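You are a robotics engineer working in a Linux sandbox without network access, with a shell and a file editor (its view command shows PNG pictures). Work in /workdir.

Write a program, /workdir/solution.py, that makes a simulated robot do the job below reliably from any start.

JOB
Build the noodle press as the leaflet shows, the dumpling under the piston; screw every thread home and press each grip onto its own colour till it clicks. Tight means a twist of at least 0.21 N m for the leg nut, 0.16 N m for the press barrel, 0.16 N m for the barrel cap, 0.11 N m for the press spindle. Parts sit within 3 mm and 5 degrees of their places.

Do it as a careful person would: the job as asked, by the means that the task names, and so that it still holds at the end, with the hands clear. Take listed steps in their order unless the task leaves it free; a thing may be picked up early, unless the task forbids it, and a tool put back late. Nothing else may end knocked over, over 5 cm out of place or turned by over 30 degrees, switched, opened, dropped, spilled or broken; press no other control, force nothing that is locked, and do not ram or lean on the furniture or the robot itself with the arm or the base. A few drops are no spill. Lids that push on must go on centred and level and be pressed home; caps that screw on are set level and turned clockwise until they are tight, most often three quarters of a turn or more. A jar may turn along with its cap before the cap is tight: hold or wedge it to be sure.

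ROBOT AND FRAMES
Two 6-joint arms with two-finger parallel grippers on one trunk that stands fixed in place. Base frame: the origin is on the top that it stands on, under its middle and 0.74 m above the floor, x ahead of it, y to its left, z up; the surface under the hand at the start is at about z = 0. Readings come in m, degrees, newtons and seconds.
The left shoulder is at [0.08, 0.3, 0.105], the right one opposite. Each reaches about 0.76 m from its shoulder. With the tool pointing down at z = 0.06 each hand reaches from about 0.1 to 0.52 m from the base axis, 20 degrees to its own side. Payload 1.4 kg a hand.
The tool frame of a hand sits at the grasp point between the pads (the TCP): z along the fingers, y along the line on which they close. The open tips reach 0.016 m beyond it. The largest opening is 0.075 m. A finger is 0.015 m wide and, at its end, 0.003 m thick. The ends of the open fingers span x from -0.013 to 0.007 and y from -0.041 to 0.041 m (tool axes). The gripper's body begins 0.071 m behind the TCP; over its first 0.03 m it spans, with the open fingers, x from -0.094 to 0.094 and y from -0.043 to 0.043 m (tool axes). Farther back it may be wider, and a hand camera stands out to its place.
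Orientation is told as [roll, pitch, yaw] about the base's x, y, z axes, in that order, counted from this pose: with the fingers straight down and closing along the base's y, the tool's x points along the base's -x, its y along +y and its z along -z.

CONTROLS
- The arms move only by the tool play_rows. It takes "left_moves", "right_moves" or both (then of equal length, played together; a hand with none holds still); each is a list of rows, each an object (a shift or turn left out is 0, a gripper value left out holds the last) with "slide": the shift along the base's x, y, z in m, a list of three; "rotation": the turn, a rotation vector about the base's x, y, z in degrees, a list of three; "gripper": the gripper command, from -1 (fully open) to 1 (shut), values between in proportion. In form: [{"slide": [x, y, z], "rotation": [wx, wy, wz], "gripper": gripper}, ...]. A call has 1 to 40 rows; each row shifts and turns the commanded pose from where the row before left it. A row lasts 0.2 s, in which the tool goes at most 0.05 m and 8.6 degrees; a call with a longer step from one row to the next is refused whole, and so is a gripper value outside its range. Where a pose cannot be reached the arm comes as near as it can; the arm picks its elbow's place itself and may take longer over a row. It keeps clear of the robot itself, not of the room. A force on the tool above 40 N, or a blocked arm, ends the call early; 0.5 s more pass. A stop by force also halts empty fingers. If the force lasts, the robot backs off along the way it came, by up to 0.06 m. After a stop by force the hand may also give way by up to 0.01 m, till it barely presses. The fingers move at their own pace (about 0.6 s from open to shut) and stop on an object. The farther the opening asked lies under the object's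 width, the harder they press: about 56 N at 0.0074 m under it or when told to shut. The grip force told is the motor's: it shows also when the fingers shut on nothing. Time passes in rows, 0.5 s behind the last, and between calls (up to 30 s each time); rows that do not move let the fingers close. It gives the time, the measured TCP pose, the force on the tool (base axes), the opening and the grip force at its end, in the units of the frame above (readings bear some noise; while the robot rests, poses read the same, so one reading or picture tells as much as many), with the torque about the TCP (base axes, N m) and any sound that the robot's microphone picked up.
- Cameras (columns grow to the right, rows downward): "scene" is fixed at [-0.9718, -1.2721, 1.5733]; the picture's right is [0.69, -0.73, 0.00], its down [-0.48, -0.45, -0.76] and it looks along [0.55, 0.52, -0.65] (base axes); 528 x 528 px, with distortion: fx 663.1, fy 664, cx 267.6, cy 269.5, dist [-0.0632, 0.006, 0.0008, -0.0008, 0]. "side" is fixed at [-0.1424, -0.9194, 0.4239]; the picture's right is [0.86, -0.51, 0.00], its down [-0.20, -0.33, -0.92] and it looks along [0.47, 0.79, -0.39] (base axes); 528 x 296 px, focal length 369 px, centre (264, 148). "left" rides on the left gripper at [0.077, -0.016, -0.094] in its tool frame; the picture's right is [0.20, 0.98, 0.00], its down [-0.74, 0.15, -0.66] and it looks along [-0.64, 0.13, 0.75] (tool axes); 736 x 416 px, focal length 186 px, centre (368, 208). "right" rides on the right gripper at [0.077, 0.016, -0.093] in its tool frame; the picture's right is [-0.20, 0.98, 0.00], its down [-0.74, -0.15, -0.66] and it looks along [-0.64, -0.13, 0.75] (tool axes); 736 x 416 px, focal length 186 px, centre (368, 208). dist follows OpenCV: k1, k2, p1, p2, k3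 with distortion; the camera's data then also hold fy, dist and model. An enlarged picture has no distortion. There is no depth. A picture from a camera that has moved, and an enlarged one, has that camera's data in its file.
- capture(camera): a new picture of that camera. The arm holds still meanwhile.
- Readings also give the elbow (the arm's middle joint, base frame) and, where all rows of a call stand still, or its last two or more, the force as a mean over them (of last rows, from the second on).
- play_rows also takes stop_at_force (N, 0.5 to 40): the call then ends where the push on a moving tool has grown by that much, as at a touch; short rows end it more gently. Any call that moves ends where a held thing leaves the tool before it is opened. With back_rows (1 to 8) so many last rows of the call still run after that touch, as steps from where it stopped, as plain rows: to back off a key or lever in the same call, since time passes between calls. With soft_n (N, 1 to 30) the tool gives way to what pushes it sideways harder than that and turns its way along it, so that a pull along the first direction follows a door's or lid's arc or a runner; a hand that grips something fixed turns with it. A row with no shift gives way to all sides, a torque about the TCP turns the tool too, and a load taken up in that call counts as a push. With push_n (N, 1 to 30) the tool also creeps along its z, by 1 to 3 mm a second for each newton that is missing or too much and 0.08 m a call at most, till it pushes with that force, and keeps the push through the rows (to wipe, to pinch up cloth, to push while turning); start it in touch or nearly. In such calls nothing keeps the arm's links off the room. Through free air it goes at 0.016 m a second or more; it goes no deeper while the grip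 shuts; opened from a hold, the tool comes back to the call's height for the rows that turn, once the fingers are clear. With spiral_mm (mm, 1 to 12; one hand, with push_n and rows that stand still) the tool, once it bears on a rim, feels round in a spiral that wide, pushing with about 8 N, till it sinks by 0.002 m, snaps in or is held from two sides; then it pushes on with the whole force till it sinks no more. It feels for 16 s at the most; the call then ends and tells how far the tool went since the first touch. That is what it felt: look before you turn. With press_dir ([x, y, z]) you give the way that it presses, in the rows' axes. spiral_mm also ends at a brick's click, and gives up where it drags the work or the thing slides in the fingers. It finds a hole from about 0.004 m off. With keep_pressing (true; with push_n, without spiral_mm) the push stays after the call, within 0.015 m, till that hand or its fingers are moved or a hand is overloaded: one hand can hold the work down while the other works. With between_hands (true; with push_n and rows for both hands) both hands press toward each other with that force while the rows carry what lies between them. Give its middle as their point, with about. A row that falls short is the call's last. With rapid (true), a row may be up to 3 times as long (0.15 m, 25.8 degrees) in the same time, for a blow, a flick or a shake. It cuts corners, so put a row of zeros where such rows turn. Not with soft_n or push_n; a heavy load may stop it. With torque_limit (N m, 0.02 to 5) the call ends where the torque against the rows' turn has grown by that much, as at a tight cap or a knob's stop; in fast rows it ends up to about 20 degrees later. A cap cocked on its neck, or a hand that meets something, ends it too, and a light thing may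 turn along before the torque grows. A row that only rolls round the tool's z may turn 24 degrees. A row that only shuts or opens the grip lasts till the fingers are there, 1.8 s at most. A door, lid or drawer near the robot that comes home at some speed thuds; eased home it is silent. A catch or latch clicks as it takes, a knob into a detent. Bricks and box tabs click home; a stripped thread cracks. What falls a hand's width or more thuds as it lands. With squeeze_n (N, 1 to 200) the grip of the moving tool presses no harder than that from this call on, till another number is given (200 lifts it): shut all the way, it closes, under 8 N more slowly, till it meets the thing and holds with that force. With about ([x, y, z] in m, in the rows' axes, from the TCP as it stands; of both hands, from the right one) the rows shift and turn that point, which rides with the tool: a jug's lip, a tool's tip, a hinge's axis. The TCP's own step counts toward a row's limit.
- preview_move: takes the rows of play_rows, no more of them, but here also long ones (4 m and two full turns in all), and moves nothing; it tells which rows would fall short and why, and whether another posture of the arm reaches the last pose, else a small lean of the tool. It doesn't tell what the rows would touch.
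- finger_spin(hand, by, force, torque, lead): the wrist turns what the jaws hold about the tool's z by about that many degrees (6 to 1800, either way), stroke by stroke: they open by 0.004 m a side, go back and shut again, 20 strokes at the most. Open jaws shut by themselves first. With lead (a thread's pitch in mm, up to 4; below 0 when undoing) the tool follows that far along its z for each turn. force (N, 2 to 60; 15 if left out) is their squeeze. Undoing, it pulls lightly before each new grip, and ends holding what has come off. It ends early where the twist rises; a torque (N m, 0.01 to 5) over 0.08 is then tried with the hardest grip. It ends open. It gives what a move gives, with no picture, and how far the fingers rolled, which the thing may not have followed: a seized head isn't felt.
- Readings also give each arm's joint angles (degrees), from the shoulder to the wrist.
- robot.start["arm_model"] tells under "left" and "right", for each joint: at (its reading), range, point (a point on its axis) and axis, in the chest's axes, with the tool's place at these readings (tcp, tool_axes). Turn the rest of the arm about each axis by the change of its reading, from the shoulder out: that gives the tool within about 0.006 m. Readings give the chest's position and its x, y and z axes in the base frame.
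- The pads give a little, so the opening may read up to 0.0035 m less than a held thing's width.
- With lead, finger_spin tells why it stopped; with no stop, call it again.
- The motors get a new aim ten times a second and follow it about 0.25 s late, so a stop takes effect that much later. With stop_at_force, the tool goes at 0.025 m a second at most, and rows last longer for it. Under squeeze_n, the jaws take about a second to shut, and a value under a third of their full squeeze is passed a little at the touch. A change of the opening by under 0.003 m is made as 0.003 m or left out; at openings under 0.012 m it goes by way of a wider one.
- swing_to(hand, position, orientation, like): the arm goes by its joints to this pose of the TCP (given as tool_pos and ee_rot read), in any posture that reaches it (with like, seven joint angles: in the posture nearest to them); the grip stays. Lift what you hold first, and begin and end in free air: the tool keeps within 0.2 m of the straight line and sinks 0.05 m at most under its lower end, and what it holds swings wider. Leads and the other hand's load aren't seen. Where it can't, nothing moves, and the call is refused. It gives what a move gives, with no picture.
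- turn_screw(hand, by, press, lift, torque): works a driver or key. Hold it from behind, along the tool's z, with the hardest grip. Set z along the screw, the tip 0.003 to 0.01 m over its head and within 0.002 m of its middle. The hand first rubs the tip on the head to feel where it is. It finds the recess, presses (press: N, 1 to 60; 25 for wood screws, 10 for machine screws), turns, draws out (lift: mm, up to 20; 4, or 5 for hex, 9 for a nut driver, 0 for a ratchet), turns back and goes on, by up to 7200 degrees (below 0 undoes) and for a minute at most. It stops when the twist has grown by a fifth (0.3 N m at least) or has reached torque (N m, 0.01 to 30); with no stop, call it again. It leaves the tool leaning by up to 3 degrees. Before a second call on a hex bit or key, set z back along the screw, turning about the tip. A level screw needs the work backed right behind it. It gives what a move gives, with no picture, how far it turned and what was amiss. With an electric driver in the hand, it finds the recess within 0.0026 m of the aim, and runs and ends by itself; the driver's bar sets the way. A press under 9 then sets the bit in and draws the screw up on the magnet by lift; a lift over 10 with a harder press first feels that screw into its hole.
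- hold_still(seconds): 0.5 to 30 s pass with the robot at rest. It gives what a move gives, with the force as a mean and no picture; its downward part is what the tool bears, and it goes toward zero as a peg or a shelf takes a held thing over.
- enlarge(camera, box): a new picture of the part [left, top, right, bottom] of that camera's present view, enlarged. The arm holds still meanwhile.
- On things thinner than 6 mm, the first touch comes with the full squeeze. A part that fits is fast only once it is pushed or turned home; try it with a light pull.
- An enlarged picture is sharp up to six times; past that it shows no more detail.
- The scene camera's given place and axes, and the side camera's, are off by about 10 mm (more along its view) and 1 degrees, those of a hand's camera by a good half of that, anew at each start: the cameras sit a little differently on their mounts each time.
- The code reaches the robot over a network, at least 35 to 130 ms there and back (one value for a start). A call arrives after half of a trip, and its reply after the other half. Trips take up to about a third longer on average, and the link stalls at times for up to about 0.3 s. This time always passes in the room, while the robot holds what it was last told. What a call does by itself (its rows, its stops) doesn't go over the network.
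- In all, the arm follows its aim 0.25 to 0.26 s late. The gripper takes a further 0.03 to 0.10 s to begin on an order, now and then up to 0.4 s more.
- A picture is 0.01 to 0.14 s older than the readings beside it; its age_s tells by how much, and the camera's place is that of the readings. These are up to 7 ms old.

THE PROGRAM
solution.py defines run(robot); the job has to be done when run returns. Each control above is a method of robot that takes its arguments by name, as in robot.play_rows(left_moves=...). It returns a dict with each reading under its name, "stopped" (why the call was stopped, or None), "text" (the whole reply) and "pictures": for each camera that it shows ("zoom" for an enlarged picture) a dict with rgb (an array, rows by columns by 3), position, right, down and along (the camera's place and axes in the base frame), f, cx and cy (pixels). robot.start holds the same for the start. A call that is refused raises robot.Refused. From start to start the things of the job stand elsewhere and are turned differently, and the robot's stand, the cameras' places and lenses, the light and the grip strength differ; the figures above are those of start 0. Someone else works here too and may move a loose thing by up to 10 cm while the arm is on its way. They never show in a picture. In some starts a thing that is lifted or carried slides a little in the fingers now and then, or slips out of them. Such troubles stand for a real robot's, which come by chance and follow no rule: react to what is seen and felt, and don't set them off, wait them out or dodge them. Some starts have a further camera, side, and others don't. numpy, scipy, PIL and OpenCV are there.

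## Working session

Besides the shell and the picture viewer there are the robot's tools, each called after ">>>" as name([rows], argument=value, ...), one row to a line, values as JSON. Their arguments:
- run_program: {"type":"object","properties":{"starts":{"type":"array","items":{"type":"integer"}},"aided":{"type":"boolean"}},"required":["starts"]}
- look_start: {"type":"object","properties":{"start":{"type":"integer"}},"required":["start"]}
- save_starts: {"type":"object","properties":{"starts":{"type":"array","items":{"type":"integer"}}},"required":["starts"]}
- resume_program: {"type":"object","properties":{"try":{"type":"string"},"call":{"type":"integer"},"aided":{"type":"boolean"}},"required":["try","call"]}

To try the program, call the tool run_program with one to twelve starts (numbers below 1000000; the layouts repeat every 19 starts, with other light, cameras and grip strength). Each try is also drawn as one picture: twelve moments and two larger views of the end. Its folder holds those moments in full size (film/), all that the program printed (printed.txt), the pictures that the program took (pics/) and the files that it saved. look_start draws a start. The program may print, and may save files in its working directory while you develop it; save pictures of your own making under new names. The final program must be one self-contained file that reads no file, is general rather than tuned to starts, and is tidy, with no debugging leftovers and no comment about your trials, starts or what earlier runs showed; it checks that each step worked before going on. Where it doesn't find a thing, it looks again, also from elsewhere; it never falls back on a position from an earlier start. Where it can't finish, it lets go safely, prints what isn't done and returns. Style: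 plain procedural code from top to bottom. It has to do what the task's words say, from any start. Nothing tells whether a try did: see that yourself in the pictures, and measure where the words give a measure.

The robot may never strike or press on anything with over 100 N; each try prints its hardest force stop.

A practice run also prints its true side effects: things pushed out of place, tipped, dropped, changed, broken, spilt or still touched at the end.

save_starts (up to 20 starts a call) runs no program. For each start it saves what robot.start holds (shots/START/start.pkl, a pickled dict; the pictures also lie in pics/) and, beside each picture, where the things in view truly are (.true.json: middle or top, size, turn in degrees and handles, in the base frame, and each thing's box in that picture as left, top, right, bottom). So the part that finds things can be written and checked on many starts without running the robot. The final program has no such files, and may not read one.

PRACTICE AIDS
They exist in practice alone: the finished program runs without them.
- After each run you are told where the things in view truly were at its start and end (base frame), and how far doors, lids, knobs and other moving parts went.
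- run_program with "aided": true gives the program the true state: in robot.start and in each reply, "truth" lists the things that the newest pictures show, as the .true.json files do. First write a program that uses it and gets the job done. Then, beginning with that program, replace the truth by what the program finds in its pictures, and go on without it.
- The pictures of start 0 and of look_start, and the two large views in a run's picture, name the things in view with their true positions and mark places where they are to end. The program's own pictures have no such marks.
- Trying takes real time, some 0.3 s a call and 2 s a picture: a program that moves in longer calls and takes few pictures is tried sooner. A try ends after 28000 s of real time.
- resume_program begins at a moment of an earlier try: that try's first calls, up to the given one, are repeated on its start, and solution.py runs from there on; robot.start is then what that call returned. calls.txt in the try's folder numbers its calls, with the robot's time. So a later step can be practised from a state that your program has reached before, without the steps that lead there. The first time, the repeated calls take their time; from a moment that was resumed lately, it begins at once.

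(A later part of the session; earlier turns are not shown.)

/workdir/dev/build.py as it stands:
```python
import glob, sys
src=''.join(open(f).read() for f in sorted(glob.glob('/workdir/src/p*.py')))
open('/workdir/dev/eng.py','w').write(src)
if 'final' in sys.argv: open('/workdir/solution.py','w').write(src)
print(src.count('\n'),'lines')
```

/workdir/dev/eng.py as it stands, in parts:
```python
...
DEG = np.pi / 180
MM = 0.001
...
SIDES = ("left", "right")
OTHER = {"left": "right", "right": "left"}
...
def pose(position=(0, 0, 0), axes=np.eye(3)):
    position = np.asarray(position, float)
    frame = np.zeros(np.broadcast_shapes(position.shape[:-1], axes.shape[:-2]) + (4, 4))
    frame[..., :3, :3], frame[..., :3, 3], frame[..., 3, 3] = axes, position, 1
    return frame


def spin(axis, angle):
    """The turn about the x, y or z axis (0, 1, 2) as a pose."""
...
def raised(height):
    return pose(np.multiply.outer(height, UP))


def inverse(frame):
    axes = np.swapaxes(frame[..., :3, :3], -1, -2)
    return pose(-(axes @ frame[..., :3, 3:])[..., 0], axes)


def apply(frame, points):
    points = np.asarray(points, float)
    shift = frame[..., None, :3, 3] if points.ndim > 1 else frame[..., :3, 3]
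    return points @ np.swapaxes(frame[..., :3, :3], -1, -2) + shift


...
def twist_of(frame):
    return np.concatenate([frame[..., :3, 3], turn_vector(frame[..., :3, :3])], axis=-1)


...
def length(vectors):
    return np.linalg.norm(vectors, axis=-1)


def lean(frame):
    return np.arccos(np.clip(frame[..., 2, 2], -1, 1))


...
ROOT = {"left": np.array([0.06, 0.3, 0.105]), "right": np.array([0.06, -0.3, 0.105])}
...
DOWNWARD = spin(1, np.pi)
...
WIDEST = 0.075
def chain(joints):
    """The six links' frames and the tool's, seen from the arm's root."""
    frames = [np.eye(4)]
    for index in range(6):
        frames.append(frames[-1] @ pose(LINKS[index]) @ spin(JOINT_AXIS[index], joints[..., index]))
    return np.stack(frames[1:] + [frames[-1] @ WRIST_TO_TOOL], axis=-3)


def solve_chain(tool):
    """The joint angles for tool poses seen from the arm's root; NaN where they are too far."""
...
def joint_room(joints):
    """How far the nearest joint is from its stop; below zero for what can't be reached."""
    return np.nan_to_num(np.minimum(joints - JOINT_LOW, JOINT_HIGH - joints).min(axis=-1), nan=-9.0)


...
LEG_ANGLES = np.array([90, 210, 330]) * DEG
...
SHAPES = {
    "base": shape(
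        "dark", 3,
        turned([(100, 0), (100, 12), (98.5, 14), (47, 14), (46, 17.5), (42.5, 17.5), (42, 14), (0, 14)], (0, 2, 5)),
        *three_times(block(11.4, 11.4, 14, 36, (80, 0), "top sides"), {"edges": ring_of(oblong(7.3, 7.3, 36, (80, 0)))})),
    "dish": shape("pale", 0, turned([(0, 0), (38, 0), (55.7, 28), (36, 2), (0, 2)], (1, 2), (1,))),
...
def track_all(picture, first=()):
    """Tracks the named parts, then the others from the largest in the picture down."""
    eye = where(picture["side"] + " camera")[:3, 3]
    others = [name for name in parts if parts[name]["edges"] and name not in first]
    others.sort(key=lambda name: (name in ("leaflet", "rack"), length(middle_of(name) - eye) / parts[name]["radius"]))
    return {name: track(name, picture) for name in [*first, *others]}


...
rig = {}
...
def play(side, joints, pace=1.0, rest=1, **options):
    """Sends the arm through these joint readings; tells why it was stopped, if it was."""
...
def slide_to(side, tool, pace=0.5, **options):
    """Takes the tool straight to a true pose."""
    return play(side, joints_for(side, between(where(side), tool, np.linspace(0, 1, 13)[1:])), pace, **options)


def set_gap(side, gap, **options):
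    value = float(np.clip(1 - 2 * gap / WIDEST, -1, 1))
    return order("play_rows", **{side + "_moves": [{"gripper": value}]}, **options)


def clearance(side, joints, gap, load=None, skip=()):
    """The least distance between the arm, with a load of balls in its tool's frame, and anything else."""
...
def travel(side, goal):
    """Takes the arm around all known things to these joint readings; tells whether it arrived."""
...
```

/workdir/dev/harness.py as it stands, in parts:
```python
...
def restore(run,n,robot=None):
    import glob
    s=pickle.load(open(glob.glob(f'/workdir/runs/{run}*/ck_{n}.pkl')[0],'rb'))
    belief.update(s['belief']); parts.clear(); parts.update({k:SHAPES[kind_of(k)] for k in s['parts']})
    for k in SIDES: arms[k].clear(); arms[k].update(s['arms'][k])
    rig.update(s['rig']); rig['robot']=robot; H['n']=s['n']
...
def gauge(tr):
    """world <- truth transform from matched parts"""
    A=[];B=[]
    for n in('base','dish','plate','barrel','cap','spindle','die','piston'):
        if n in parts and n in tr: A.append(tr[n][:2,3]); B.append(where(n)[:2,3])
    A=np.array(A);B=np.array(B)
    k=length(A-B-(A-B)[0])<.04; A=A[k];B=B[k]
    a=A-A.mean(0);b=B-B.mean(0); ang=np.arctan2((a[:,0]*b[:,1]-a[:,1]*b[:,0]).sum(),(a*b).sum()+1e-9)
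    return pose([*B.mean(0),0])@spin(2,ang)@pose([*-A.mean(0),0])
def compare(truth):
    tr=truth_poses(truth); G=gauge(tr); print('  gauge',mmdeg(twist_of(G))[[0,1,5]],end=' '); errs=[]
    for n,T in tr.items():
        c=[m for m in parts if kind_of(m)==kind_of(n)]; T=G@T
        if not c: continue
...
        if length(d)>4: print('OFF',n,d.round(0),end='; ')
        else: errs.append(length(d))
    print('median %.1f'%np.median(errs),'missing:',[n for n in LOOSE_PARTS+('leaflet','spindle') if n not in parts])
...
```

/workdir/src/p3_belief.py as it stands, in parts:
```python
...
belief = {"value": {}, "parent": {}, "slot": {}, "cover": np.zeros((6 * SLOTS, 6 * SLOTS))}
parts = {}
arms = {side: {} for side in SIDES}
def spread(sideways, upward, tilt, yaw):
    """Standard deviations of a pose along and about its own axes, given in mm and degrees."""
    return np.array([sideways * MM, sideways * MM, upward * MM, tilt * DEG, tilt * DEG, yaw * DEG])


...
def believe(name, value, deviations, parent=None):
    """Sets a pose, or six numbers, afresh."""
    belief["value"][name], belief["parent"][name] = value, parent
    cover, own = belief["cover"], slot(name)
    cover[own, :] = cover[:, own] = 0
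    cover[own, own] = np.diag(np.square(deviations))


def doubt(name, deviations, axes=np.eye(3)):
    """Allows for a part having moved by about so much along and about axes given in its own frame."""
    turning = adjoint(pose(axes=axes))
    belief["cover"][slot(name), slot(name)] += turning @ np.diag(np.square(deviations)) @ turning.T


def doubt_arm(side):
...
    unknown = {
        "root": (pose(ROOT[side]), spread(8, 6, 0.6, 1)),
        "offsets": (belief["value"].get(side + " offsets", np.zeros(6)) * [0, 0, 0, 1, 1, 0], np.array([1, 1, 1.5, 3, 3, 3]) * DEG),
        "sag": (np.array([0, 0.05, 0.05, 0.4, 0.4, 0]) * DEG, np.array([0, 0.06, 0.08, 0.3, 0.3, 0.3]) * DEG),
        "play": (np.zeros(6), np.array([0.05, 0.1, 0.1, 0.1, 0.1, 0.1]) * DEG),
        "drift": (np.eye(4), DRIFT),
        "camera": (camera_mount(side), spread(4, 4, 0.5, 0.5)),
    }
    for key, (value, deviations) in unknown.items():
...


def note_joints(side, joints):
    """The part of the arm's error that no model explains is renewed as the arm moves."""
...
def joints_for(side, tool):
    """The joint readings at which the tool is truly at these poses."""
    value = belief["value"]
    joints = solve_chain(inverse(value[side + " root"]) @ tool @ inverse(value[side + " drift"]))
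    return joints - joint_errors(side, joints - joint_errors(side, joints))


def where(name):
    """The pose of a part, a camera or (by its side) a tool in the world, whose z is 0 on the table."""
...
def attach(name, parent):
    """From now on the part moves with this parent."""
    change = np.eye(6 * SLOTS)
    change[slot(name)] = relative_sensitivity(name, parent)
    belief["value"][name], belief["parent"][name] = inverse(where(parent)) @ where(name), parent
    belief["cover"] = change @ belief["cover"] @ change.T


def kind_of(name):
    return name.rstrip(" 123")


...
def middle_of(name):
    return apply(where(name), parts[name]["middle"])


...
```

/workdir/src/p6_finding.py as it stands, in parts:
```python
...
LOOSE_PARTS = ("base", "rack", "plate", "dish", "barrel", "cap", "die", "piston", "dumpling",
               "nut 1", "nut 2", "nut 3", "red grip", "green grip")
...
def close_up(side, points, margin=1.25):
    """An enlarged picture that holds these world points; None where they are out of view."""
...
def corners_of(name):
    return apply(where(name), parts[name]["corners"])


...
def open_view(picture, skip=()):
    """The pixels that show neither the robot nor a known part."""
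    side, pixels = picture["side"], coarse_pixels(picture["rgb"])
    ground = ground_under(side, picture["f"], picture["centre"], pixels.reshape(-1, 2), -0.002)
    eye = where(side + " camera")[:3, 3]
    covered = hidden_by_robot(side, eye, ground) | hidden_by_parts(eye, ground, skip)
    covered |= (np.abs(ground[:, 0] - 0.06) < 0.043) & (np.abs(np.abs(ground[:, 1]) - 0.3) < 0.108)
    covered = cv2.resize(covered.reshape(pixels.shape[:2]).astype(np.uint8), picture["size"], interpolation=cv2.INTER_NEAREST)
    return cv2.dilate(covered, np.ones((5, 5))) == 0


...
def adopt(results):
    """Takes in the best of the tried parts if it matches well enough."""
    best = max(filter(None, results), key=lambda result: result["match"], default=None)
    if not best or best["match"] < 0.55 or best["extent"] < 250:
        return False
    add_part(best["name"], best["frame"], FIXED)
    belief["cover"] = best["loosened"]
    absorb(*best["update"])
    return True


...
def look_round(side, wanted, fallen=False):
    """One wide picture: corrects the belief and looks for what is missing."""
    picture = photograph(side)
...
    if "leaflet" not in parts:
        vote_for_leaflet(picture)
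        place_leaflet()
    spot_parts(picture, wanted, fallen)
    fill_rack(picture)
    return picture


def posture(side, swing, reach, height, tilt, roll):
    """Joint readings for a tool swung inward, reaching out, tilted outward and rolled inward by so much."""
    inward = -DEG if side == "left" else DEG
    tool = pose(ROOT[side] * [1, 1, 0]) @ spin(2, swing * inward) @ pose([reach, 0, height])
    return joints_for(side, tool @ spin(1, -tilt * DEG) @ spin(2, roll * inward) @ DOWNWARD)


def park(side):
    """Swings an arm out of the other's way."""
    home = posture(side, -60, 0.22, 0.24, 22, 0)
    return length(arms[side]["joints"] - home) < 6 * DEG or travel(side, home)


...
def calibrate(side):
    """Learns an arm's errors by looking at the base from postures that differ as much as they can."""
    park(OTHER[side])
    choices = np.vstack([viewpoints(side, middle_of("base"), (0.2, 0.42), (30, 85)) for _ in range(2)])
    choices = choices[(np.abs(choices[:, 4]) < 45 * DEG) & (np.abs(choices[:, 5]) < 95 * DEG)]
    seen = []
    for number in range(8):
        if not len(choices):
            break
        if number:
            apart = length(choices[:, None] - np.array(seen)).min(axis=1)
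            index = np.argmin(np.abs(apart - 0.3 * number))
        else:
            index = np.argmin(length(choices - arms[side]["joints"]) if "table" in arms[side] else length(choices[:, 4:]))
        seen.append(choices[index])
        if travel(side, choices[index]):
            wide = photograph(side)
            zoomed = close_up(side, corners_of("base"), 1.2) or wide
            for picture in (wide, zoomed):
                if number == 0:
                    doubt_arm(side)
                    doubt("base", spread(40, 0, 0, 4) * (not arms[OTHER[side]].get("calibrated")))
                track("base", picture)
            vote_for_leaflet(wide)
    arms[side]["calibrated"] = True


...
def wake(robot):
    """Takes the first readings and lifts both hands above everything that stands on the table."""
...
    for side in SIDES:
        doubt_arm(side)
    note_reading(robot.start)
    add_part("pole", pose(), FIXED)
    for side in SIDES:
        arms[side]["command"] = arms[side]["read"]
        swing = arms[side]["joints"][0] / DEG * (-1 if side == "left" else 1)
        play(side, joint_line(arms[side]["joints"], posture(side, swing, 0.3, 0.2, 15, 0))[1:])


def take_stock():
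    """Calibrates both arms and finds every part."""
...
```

>>> run_program(starts=[1,8,0], aided=true)

```text
start 1: the program ran to its end; ended at 99 s after 93 calls; force stops 0; side effects: none; picture: runs/010_start1/film.png
truly, at the start (base frame, m): press base middle [0.33, 0.227, 0.018], turned -90.0 degrees; noodle dish middle [0.086, 0.532, 0.014], turned 18.0 degrees; press leg middle [0.493, 0.078, 0.054], turned -106.0 degrees; press leg middle [0.48, 0.03, 0.054], turned -106.0 degrees; press leg middle [0.466, -0.018, 0.054], turned -106.0 degrees; press top plate middle [0.398, 0.486, 0.009], turned -20.0 degrees; noodle die middle [0.152, 0.097, 0.008], turned 25.0 degrees; rice dumpling middle [0.482, 0.177, 0.018], turned -75.0 degrees; press piston middle [0.252, -0.169, 0.015], turned -20.0 degrees; leg nut middle [0.405, -0.14, 0.007], turned 93.0 degrees; leg nut middle [0.183, -0.036, 0.007], turned 163.0 degrees; leg nut middle [0.302, 0.04, 0.007], turned -86.0 degrees; press barrel middle [0.322, 0.705, 0.039], turned -150.0 degrees; barrel cap middle [0.102, 0.003, 0.014], turned 93.0 degrees; press spindle middle [0.449, -0.076, 0.046], turned -16.0 degrees; red spindle grip middle [0.237, 0.378, 0.011], turned -88.0 degrees
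truly, at the end (base frame, m): press base middle [0.33, 0.227, 0.018], turned -90.0 degrees; noodle dish middle [0.086, 0.532, 0.014], turned 18.0 degrees; press leg middle [0.493, 0.078, 0.054], turned -106.0 degrees; press leg middle [0.48, 0.03, 0.054], turned -106.0 degrees; press leg middle [0.466, -0.018, 0.054], turned -106.0 degrees; press top plate middle [0.398, 0.486, 0.009], turned -20.0 degrees; noodle die middle [0.152, 0.097, 0.008], turned 25.0 degrees; rice dumpling middle [0.482, 0.177, 0.018], turned -75.0 degrees; press piston middle [0.252, -0.169, 0.015], turned -20.0 degrees; leg nut middle [0.405, -0.14, 0.007], turned 93.0 degrees; leg nut middle [0.183, -0.036, 0.007], turned 163.0 degrees; leg nut middle [0.302, 0.04, 0.007], turned -86.0 degrees; press barrel middle [0.322, 0.705, 0.039], turned -150.0 degrees; barrel cap middle [0.102, 0.003, 0.014], turned 93.0 degrees; press spindle middle [0.449, -0.076, 0.046], turned -16.0 degrees; red spindle grip middle [0.237, 0.378, 0.011], turned -88.0 degrees
votes 476.5999999999999 [0.508 0.324 0.   ]
== [57] cal  sim 71 real 73 (waiting 64)
  gauge [-23.96 -10.55   0.5 ] OFF base [3. 3. 0.]; OFF dish [ 7.  4. -0.]; OFF leg 1 [4. 2. 0.]; OFF plate [-22. -19.   0.]; OFF die [ 3.  4. -0.]; OFF barrel [ 4.  5. -0.]; OFF red grip [5. 5. 0.]; median 3.7 missing: []
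== [93] end  sim 98 real 110 (waiting 94)

start 8: the program ran to its end; ended at 157 s after 148 calls; force stops 0; side effects: none; picture: runs/010_start8/film.png
truly, at the start (base frame, m): press base middle [0.183, -0.01, 0.018], turned -13.0 degrees; noodle dish middle [0.259, 0.495, 0.014], turned 80.0 degrees; press leg middle [0.437, -0.056, 0.054], turned -100.0 degrees; press leg middle [0.429, -0.106, 0.054], turned -100.0 degrees; press leg middle [0.421, -0.155, 0.054], turned -100.0 degrees; press top plate middle [0.23, 0.254, 0.009], turned -168.0 degrees; noodle die middle [0.294, -0.248, 0.008], turned 36.0 degrees; rice dumpling middle [0.421, 0.221, 0.018], turned 17.0 degrees; press piston middle [0.388, -0.388, 0.015], turned 59.0 degrees; leg nut middle [0.251, -0.42, 0.007], turned -34.0 degrees; leg nut middle [0.39, 0.105, 0.007], turned -152.0 degrees; leg nut middle [0.289, -0.362, 0.007], turned 78.0 degrees; press barrel middle [0.611, 0.433, 0.039], turned 106.0 degrees; barrel cap middle [0.613, -0.283, 0.014], turned 179.0 degrees; press spindle middle [0.411, -0.214, 0.046], turned -10.0 degrees; red spindle grip middle [0.528, -0.198, 0.011], turned 35.0 degrees
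truly, at the end (base frame, m): press base middle [0.183, -0.01, 0.018], turned -13.0 degrees; noodle dish middle [0.259, 0.495, 0.014], turned 80.0 degrees; press leg middle [0.437, -0.056, 0.054], turned -100.0 degrees; press leg middle [0.429, -0.106, 0.054], turned -100.0 degrees; press leg middle [0.421, -0.155, 0.054], turned -100.0 degrees; press top plate middle [0.23, 0.254, 0.009], turned -168.0 degrees; noodle die middle [0.294, -0.248, 0.008], turned 36.0 degrees; rice dumpling middle [0.421, 0.221, 0.018], turned 17.0 degrees; press piston middle [0.388, -0.388, 0.015], turned 59.0 degrees; leg nut middle [0.251, -0.42, 0.007], turned -34.0 degrees; leg nut middle [0.39, 0.105, 0.007], turned -152.0 degrees; leg nut middle [0.289, -0.362, 0.007], turned 78.0 degrees; press barrel middle [0.611, 0.433, 0.039], turned 106.0 degrees; barrel cap middle [0.613, -0.283, 0.014], turned 179.0 degrees; press spindle middle [0.411, -0.214, 0.046], turned -10.0 degrees; red spindle grip middle [0.528, -0.198, 0.011], turned 35.0 degrees
votes 307.6 [0.532 0.068 0.   ]
== [59] cal  sim 75 real 77 (waiting 68)
  gauge [-15.17  -3.33   0.2 ] OFF dish [ 4. -4. -0.]; OFF plate [-20.  24.  -0.]; OFF die [ 3. -4. -0.]; OFF dumpling [ 5. -1. -1.]; OFF piston [ 2. -4.  0.]; OFF nut 2 [ 3. -3. -0.]; OFF nut 3 [ 0. -4. -0.]; OFF barrel [ 5. -2.  0.]; OFF cap [ 4. -5. -0.]; OFF red grip [ 4. -5.  0.]; median 2.6 missing: []
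== [148] end  sim 156 real 177 (waiting 151)

start 0: the program ran to its end; ended at 139 s after 125 calls; force stops 0; side effects: none; picture: runs/010_start0/film.png
truly, at the start (base frame, m): press base middle [0.271, -0.11, 0.018], turned -90.0 degrees; noodle dish middle [0.197, 0.315, 0.014], turned 89.0 degrees; press leg middle [0.377, -0.289, 0.054], turned -90.0 degrees; press leg middle [0.377, -0.339, 0.054], turned -90.0 degrees; press leg middle [0.377, -0.389, 0.054], turned -90.0 degrees; press top plate middle [0.161, 0.113, 0.009], turned -107.0 degrees; noodle die middle [0.176, -0.401, 0.008], turned -166.0 degrees; rice dumpling middle [0.484, 0.149, 0.02], turned 95.0 degrees; press piston middle [0.246, -0.279, 0.015], turned -157.0 degrees; leg nut middle [0.416, -0.161, 0.007], turned 70.0 degrees; leg nut middle [0.004, -0.213, 0.007], turned 132.0 degrees; leg nut middle [0.032, -0.11, 0.007], turned -141.0 degrees; press barrel middle [0.343, 0.299, 0.039], turned 100.0 degrees; barrel cap middle [0.2, -0.536, 0.014], turned -172.0 degrees; press spindle middle [0.377, -0.449, 0.046], turned 0.0 degrees; red spindle grip middle [0.272, -0.39, 0.011], turned -85.0 degrees
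truly, at the end (base frame, m): press base middle [0.271, -0.11, 0.018], turned -90.0 degrees; noodle dish middle [0.197, 0.315, 0.014], turned 89.0 degrees; press leg middle [0.377, -0.289, 0.054], turned -90.0 degrees; press leg middle [0.377, -0.339, 0.054], turned -90.0 degrees; press leg middle [0.377, -0.389, 0.054], turned -90.0 degrees; press top plate middle [0.161, 0.113, 0.009], turned -107.0 degrees; noodle die middle [0.176, -0.401, 0.008], turned -166.0 degrees; rice dumpling middle [0.484, 0.149, 0.02], turned 95.0 degrees; press piston middle [0.246, -0.279, 0.015], turned -157.0 degrees; leg nut middle [0.416, -0.161, 0.007], turned 70.0 degrees; leg nut middle [0.004, -0.213, 0.007], turned 132.0 degrees; leg nut middle [0.032, -0.11, 0.007], turned -141.0 degrees; press barrel middle [0.343, 0.299, 0.039], turned 100.0 degrees; barrel cap middle [0.2, -0.536, 0.014], turned -172.0 degrees; press spindle middle [0.377, -0.449, 0.046], turned 0.0 degrees; red spindle grip middle [0.272, -0.39, 0.011], turned -85.0 degrees
votes 508.9 [ 0.468 -0.164  0.   ]
== [59] cal  sim 73 real 74 (waiting 65)
  gauge [-8.37  1.87  0.23] OFF dish [ 5. -2. -0.]; OFF leg 1 [ 2. -5. -0.]; OFF leg 2 [ 2. -4. -1.]; OFF leg 3 [ 2. -5. -1.]; OFF plate [-21.  24.  -0.]; OFF die [ 2. -4. -0.]; OFF dumpling [-408. -588.   -1.]; OFF piston [ 2. -4.  0.]; OFF nut 1 [ 3. -4. -0.]; OFF barrel [ 5. -1.  0.]; OFF cap [ 1. -6. -0.]; OFF spindle [ 2. -5.  2.]; OFF red grip [ 2. -5.  0.]; median 3.8 missing: []
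== [125] end  sim 138 real 151 (waiting 128)
```

```bash
cd /workdir/src
python - <<'E'
s=open('p3_belief.py').read()
s=s.replace('''    """Keeps the arm's calibration as a first guess, with all the doubt of an unknown arm."""''','''    """Forgets an arm's calibration, but for its joints' offsets as a first guess."""''')
s=s.replace('''"offsets": (np.zeros(6), np''','''"offsets": (belief["value"].get(side + " offsets", np.zeros(6)) * [0, 0, 0, 1, 1, 0], np''')
s=s.replace('''        name = f"{side} {key}"
        believe(name, belief["value"].get(name, value), deviations, side if key == "camera" else None)''','''        believe(f"{side} {key}", value, deviations, side if key == "camera" else None)''')
open('p3_belief.py','w').write(s)
s=open('p6_finding.py').read()
s=s.replace('spread(8, 0, 0, 1.5) * (not','spread(40, 0, 0, 4) * (not')
s=s.replace('''    track_all(picture)
    if "leaflet" not in parts:''','''    for name, match in track_all(picture).items():
        if match is not None and belief["parent"][name] is None and name not in ("base", "rack", "leaflet"):
            rig["misses"][name] = rig["misses"].get(name, 0) + 1 if match < 0.3 else 0
            if rig["misses"][name] > 1:
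                del parts[name], rig["misses"][name]
    if "leaflet" not in parts:''')
s=s.replace('''    rig["robot"], rig["floor"] = robot, 0.1
''','''    rig.update(robot=robot, floor=0.1, misses={})
''')
s=s.replace('best["extent"] < 150:','best["extent"] < 250:')
s=s.replace('(np.abs(ground[:, 0] - 0.06) < 0.04) & (np.abs(np.abs(ground[:, 1]) - 0.3) < 0.105)','(np.abs(ground[:, 0] - 0.06) < 0.043) & (np.abs(np.abs(ground[:, 1]) - 0.3) < 0.108)')
open('p6_finding.py','w').write(s)
s=open('../dev/harness.py').read()
s=s.replace("apply(tr[n],SHAPES[n]['middle'])[:2]); B.append(middle_of(n)[:2])","tr[n][:2,3]); B.append(where(n)[:2,3])")
s=s.replace("mid=apply(T,SHAPES[kind_of(n)]['middle']); m=min(c,key=lambda m:length(middle_of(m)-mid)); d=(middle_of(m)-mid)/MM","ax=SHAPES[kind_of(n)]['middle']*[0,0,1]; mid=apply(T,ax); m=min(c,key=lambda m:length(apply(where(m),ax)-mid)); d=(apply(where(m),ax)-mid)/MM")
open('../dev/harness.py','w').write(s)
E
cat > p7_handling.py <<'E'


# ---------------------------------------------------------------- taking and setting down

PAD = np.array([0, 0, 9 * MM])
OPENING = 14 * MM
GRASPS = {  # pads' place (x, y) and heights on the part, width, directions, side tilt, dislike
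    "dish": [((0, 50), (19,), 2, (0,), -33, 0)],
    "leg": [((0, 0), (52, 60), 14, (0,), 0, 0)],
    "plate": [((0, 0), (18.5, 21), 62, range(0, 120, 15), 0, 0), ((0, 52), (9, 11), 26, (90, 270), 0, 1)],
    "nut": [((0, 0), (9, 10.5, 12), 27, (0,), 0, 0)],
    "die": [((0, 0), (15, 17), 54, (0,), 0, 0)],
    "barrel": [((0, 0), (52, 64), 55, (0,), 0, 0)],
    "dumpling": [((0, 0), (24, 27), 42, (0,), 0, 0)],
    "piston": [((0, 0), (23,), 16, (0,), 0, 0)],
    "cap": [((0, 0), (22, 24), 31, (0,), 0, 0)],
    "spindle": [((0, 0), (56,), 16, (0, 180), 0, 0)],
    "red grip": [((0, 0), (17,), 20.4, (0,), 0, 0)],
    "green grip": [((0, 0), (17,), 20.4, (0,), 0, 0)],
}


def grasps_of(name):
    """The tool's poses in the part's frame, the widths between the pads, and how little each is liked."""
    tools, widths, dislikes = [], [], []
    tilts = np.arange(30, 110, 7.5) if "grip" in name else np.arange(-30, 70, 7.5)
    for place, heights, width, yaws, side_tilt, dislike in GRASPS[kind_of(name)]:
        for rank, height in enumerate(heights):
            for yaw in yaws:
                tools.append(pose(np.array([*place, height]) * MM) @ spin(2, yaw * DEG) @ spin(0, side_tilt * DEG)
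                             @ spin(1, -tilts * DEG) @ DOWNWARD @ pose(-PAD))
                widths.append(np.full(len(tilts), width * MM))
                dislikes.append(dislike + 0.3 * rank + np.abs(tilts - (60 if "grip" in name else 0)) / 60)
    return np.concatenate(tools), np.concatenate(widths), np.concatenate(dislikes)


def likenesses(name, step=15):
    """The turns about its z that leave a part as it was."""
    repeats = SHAPES[kind_of(name)]["repeats"]
    return spin(2, np.arange(0, 360, 360 / repeats if repeats else step) * DEG)


def strain(side, tools):
    """How awkward tool poses are for an arm; infinite where it can't take them."""
    joints = joints_for(side, tools)
    room, reach = joint_room(joints), length(tools[..., :2, 3] - ROOT[side][:2])
    cost = np.exp(-np.maximum(room, 0) / (8 * DEG)) + 0.25 * joints[..., 5] ** 2 + 0.8 * joints[..., 4] ** 2
    return np.where(room > 1.5 * DEG, cost + (np.maximum(reach - 0.35, 0) / 0.12) ** 2, np.inf)


def drawn_back(tools, distance):
    return tools @ raised(-distance)


def back_off_distance(name, grasp):
    """How far the open hand has to go back along its fingers to be clear of the part."""
    return np.clip(0.028 - apply(inverse(grasp), parts[name]["corners"])[:, 2].min(), 0.035, 0.07)


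def path_cost(side, tools):
    """The strain of the worst of the poses along the first axis."""
    return strain(side, tools).max(axis=0)


def has_room(side, tools, gap, load=None, skip=(), least=0.7 * MM):
    return clearance(side, joints_for(side, tools), gap, load, skip).min() > least


def open_gap(width):
    return min(width + OPENING, WIDEST)


def lift_of(name):
    return 0.04 if belief["parent"][name] else 0.025


def pick_poses(name, tools):
    return np.array([tools, drawn_back(tools, 0.025), drawn_back(tools, 0.05), raised(lift_of(name)) @ tools])


def place_poses(tools, frames, rise, sweep):
    swept = [frames @ spin(2, -share * sweep) @ inverse(frames) @ tools for share in (0.5, 1)]
    return np.array([tools, drawn_back(tools, 0.02), drawn_back(tools, 0.04), raised(rise) @ tools] + swept * (sweep > 0))


def plan_move(name, goals, rise, sweep=0.0, sides=SIDES):
    """The cheapest arm and grasp, as a tool pose in the part's frame, that takes the part to one of the goals."""
    grasps, widths, dislikes = grasps_of(name)
    turned_grasps = likenesses(name)[None] @ grasps[:, None]
    picks = pick_poses(name, where(name) @ turned_grasps)
    places = place_poses(goals[None] @ grasps[:, None], goals[None], rise, sweep)
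    best = None
    for side in sides:
        pick_costs, place_costs = 0.5 * path_cost(side, picks), path_cost(side, places)
        checked = set()
        for _ in range(150):
            totals = pick_costs.min(axis=1) + place_costs.min(axis=1) + dislikes
            grasp = np.argmin(totals)
            if not totals[grasp] < (best["cost"] if best else np.inf):
                break
            pick, place, gap = pick_costs[grasp].argmin(), place_costs[grasp].argmin(), open_gap(widths[grasp])
            if (grasp, pick) not in checked and not has_room(side, picks[:3, grasp, pick], gap):
                pick_costs[grasp, pick] = np.inf
                continue
            checked.add((grasp, pick))
            if not has_room(side, places[:, grasp, place], gap, skip=[name]):
                place_costs[grasp, place] = np.inf
                continue
            best = {"side": side, "grasp": turned_grasps[grasp, pick], "width": widths[grasp], "cost": totals[grasp]}
            break
    return best


def settle(side, tool, near=0.3 * MM):
    """Brings the tool to a true pose close by, making up for the joints' friction."""
    for _ in range(3):
        miss = twist_of(inverse(where(side)) @ tool)
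        if length(miss[:3]) < near and length(miss[3:]) < near / 0.08:
            return
        wanted = chain(joints_for(side, tool))[6]
        play(side, solve_chain(wanted @ inverse(arms[side]["read"]) @ arms[side]["command"]), 0.5, rest=1)


def inspect(side, *names, around=None):
    """Fits the named parts, and others that show, in a close-up; tells how well the named ones matched."""
    picture = close_up(side, np.vstack([corners_of(name) for name in names]) if around is None else around, 1.5)
    matches = track_all(picture, names) if picture else {}
    return [matches.get(name) or 0.0 for name in names]


def grip_part(side, name, plan):
    """Shuts the hand on the part and tells whether the part is between the pads."""
    set_gap(side, 0, squeeze_n=3.5 if name == "dumpling" else 200)
    if abs(arms[side]["gap"] - plan["width"] + 1.5 * MM) > 4 * MM:
        return False
    doubt(name, np.array([0.5 * MM, 2 * MM, 0.5 * MM, 1.5 * DEG, 1 * DEG, 2 * DEG]), plan["grasp"][:3, :3])
    attach(name, side)
    return True


def take(name, plan):
    """Picks the part up as planned; tells whether the hand holds it."""
    side, grasp = plan["side"], plan["grasp"]
    back = back_off_distance(name, grasp)
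    park(OTHER[side])
    set_gap(side, open_gap(plan["width"]), squeeze_n=200)
    while strain(side, drawn_back(where(name) @ grasp, back)) == np.inf:
        back -= 0.005
    if not travel(side, joints_for(side, drawn_back(where(name) @ grasp, back))):
        return False
    look_round(side, LOOSE_PARTS)
    if name not in parts or inspect(side, name)[0] < 0.4:
        return False
    settle(side, drawn_back(where(name) @ grasp, back), 1 * MM)
    if slide_to(side, drawn_back(where(name) @ grasp, 0.008), 0.4):
        return False
    inspect(side, name)
    slide_to(side, where(name) @ grasp, 0.3)
    settle(side, where(name) @ grasp, 0.6 * MM)
    lift = lift_of(name)
    if not grip_part(side, name, plan):
        return False
    inspect(side, name)
    slide_to(side, raised(lift) @ where(side), 0.3)
    doubt(name, spread(0.3, 0.3, 0.7, 0.7))
    return inspect(side, name)[0] > 0.35


def hover(side, name, goals, rise, sweep=0.0):
    """Carries the held part to that height over the best of the goals and tells which."""
    tools = goals @ inverse(belief["value"][name])
    places = place_poses(tools, goals, rise, sweep)
    costs = path_cost(side, places)
    for index in np.argsort(costs):
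        if costs[index] < np.inf and has_room(side, places[:, index], arms[side]["gap"] + 0.008, least=0):
            return index if travel(side, joints_for(side, places[3, index])) else None
    return None


def tool_for(name, frame):
    """The tool's pose that puts the held part at this one."""
    return frame @ inverse(belief["value"][name])


def miss_of(name, frame):
    """What the part lacks of being at this pose, along and about the pose's axes."""
    return twist_of(inverse(frame) @ where(name))


def line_up(side, name, holder, seat, height):
    """Holds the part that high over its seat, given in the holder's frame, judging by close-ups of both."""
    for _ in range(4):
        target = where(holder) @ seat
        around = np.vstack([corners_of(name), apply(target, parts[name]["corners"])])
        matches = inspect(side, holder, name, around=around)
        target = where(holder) @ seat @ raised(height)
        miss = miss_of(name, target)
        if length(miss[:2]) < 0.3 * MM and abs(miss[2]) < 1 * MM and length(miss[3:]) < 0.5 * DEG:
            break
        settle(side, tool_for(name, target), 0.2 * MM)
    return min(matches)


def let_go(side, name, holder):
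    """Opens the hand and draws it back; the part stays with the holder, or on the table."""
    back = back_off_distance(name, inverse(belief["value"][name]))
    attach(name, holder)
    set_gap(side, min(arms[side]["gap"] + 0.012, WIDEST), squeeze_n=200)
    while back > 0.01 and strain(side, drawn_back(where(side), back)) == np.inf:
        back -= 0.005
    slide_to(side, drawn_back(where(side), back), 0.5)
E
cd ../dev; python build.py; cat > t8.py <<'E'
from harness import *
restore('010_start0',125)
believe('dumpling',pose([.476,.151,0]),spread(2,1,3,1))
for s in SIDES: note_joints(s,posture(s,-60,.22,.24,22,0))
B=where('base')
def sock(i,z): return B@spin(2,LEG_ANGLES[i])@pose([.08,0,z])
for n,g,rise,sw in [('dish',B@raised(.014),.03,0)]+[('leg %d'%(i+1),sock(i,.014),.035,0) for i in range(3)]+[('plate',B@raised(.0844),.04,0)]+[('nut %d'%(i+1),sock(i,.0944),.03,1.5) for i in range(3)]+[('die',B@raised(.097),.02,0),('barrel',B@raised(.0944),.02,1.5),('dumpling',B@raised(.16),.03,0),('piston',B@raised(.165),.03,0),('cap',B@raised(.165),.02,1.2),('spindle',B@raised(.18),.025,1),('red grip',B@pose([-.042,0,.235]),.03,0),('green grip',B@pose([.042,0,.235]),.03,0)]:
    t=time.time(); L=likenesses(n) if n!='spindle' else likenesses('nut'); p=plan_move(n,g@L,rise,sw)
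    print(n,where(n)[:2,3],'%.2fs'%(time.time()-t),p and (p['side'],round(p['cost'],2),np.round(lean(p['grasp']@DOWNWARD)/DEG),p['width']))
E
python t8.py
```

```text
1507 lines
dish [0.193 0.316] 0.04s ('left', np.float64(0.88), np.float64(33.0), np.float64(0.002))
leg 1 [ 0.372 -0.29 ] 0.03s ('right', np.float64(0.32), np.float64(8.0), np.float64(0.014))
leg 2 [ 0.372 -0.339] 0.02s ('right', np.float64(0.39), np.float64(8.0), np.float64(0.014))
leg 3 [ 0.372 -0.39 ] 0.02s ('right', np.float64(0.33), np.float64(8.0), np.float64(0.014))
plate [0.136 0.12 ] 0.17s ('right', np.float64(0.64), np.float64(15.0), np.float64(0.062))
nut 1 [ 0.023 -0.11 ] 0.28s ('right', np.float64(0.63), np.float64(8.0), np.float64(0.027))
nut 2 [ 0.412 -0.161] 0.13s ('right', np.float64(0.63), np.float64(15.0), np.float64(0.027))
nut 3 [-0.001 -0.214] 0.78s ('right', np.float64(1.31), np.float64(0.0), np.float64(0.027))
die [ 0.172 -0.402] 0.12s ('right', np.float64(0.48), np.float64(15.0), np.float64(0.054))
barrel [0.339 0.301] 0.06s ('left', np.float64(1.76), np.float64(30.0), np.float64(0.055))
dumpling [0.476 0.151] 0.05s ('left', np.float64(1.63), np.float64(38.0), np.float64(0.042))
piston [ 0.241 -0.28 ] 0.06s ('right', np.float64(0.8), np.float64(30.0), np.float64(0.016))
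cap [ 0.195 -0.539] 0.12s ('right', np.float64(1.33), np.float64(30.0), np.float64(0.031))
spindle [ 0.373 -0.451] 0.04s ('right', np.float64(1.24), np.float64(38.0), np.float64(0.016))
red grip [ 0.268 -0.406] 0.07s ('right', np.float64(0.54), np.float64(68.0), np.float64(0.020399999999999998))
green grip [ 0.474 -0.446] 0.07s ('right', np.float64(1.71), np.float64(98.0), np.float64(0.020399999999999998))
```

```bash
cd /workdir && ls -la . src dev && wc -l src/*.py
```

```text
.:
total 40
drwxr-xr-x  8 agent agent 4096 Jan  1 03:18 .
drwxr-xr-x 22 root  root  4096 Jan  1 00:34 ..
drwxr-xr-x  3 agent agent 4096 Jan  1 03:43 dev
drwxr-xr-x  2 agent agent 4096 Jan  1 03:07 pics
drwxr-xr-x 16 agent agent 4096 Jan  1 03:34 runs
drwxr-xr-x 21 agent agent 4096 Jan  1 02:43 shots
-rw-r--r--  1 agent agent  353 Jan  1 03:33 solution.py
drwxr-xr-x  2 agent agent 4096 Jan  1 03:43 src
drwxr-xr-x  3 agent agent 4096 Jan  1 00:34 start0

dev:
total 608
drwxr-xr-x 3 agent agent   4096 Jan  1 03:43 .
drwxr-xr-x 8 agent agent   4096 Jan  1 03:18 ..
drwxr-xr-x 2 agent agent   4096 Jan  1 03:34 __pycache__
-rw-r--r-- 1 agent agent 379054 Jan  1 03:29 b005.pkl
-rw-r--r-- 1 agent agent   2681 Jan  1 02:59 ba.py
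-rw-r--r-- 1 agent agent  16619 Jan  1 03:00 ba2.pkl
-rw-r--r-- 1 agent agent   2717 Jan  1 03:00 ba2.py
-rw-r--r-- 1 agent agent    236 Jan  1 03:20 build.py
-rw-r--r-- 1 agent agent    677 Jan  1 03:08 cal0.pkl
-rw-r--r-- 1 agent agent    918 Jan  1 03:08 cal0.py
-rw-r--r-- 1 agent agent  11642 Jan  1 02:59 cams0.pkl
-rw-r--r-- 1 agent agent   1736 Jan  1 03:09 carve.py
-rw-r--r-- 1 agent agent   1114 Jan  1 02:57 data.py
-rw-r--r-- 1 agent agent   2108 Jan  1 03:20 dbg.py
-rw-r--r-- 1 agent agent  71262 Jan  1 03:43 eng.py
-rw-r--r-- 1 agent agent   2788 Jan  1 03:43 harness.py
-rw-r--r-- 1 agent agent   2251 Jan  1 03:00 kerr.py
-rw-r--r-- 1 agent agent    205 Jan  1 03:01 kerr2.py
-rw-r--r-- 1 agent agent   1927 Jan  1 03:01 kerr3.py
-rw-r--r-- 1 agent agent   3310 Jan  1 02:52 kin.py
-rw-r--r-- 1 agent agent   1467 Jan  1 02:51 kin0.py
-rw-r--r-- 1 agent agent    210 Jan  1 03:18 look1.py
-rw-r--r-- 1 agent agent    937 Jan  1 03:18 look2.py
-rw-r--r-- 1 agent agent   1340 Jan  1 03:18 look3.py
-rw-r--r-- 1 agent agent   4449 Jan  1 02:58 models0.py
-rw-r--r-- 1 agent agent   2606 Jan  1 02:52 mv0.py
-rw-r--r-- 1 agent agent   1558 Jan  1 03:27 replay.py
-rw-r--r-- 1 agent agent    718 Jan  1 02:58 t1.py
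-rw-r--r-- 1 agent agent    265 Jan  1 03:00 t2.py
-rw-r--r-- 1 agent agent   1737 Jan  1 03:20 t3.py
-rw-r--r-- 1 agent agent    835 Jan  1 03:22 t4.py
-rw-r--r-- 1 agent agent    352 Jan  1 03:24 t5.py
-rw-r--r-- 1 agent agent    782 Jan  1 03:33 t6.py
-rw-r--r-- 1 agent agent   2165 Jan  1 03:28 t7.py
-rw-r--r-- 1 agent agent    965 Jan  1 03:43 t8.py
-rw-r--r-- 1 agent agent   4005 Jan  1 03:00 vis0.py

src:
total 88
drwxr-xr-x 2 agent agent  4096 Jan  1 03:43 .
drwxr-xr-x 8 agent agent  4096 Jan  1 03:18 ..
-rw-r--r-- 1 agent agent  5682 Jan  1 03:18 p1_arm.py
-rw-r--r-- 1 agent agent 11111 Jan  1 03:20 p2_shapes.py
-rw-r--r-- 1 agent agent  6701 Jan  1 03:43 p3_belief.py
-rw-r--r-- 1 agent agent 11933 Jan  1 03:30 p4_sight.py
-rw-r--r-- 1 agent agent  7311 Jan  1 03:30 p5_motion.py
-rw-r--r-- 1 agent agent 19235 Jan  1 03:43 p6_finding.py
-rw-r--r-- 1 agent agent  9289 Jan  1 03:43 p7_handling.py
  152 src/p1_arm.py
  219 src/p2_shapes.py
  163 src/p3_belief.py
  221 src/p4_sight.py
  161 src/p5_motion.py
  380 src/p6_finding.py
  211 src/p7_handling.py
 1507 total
```

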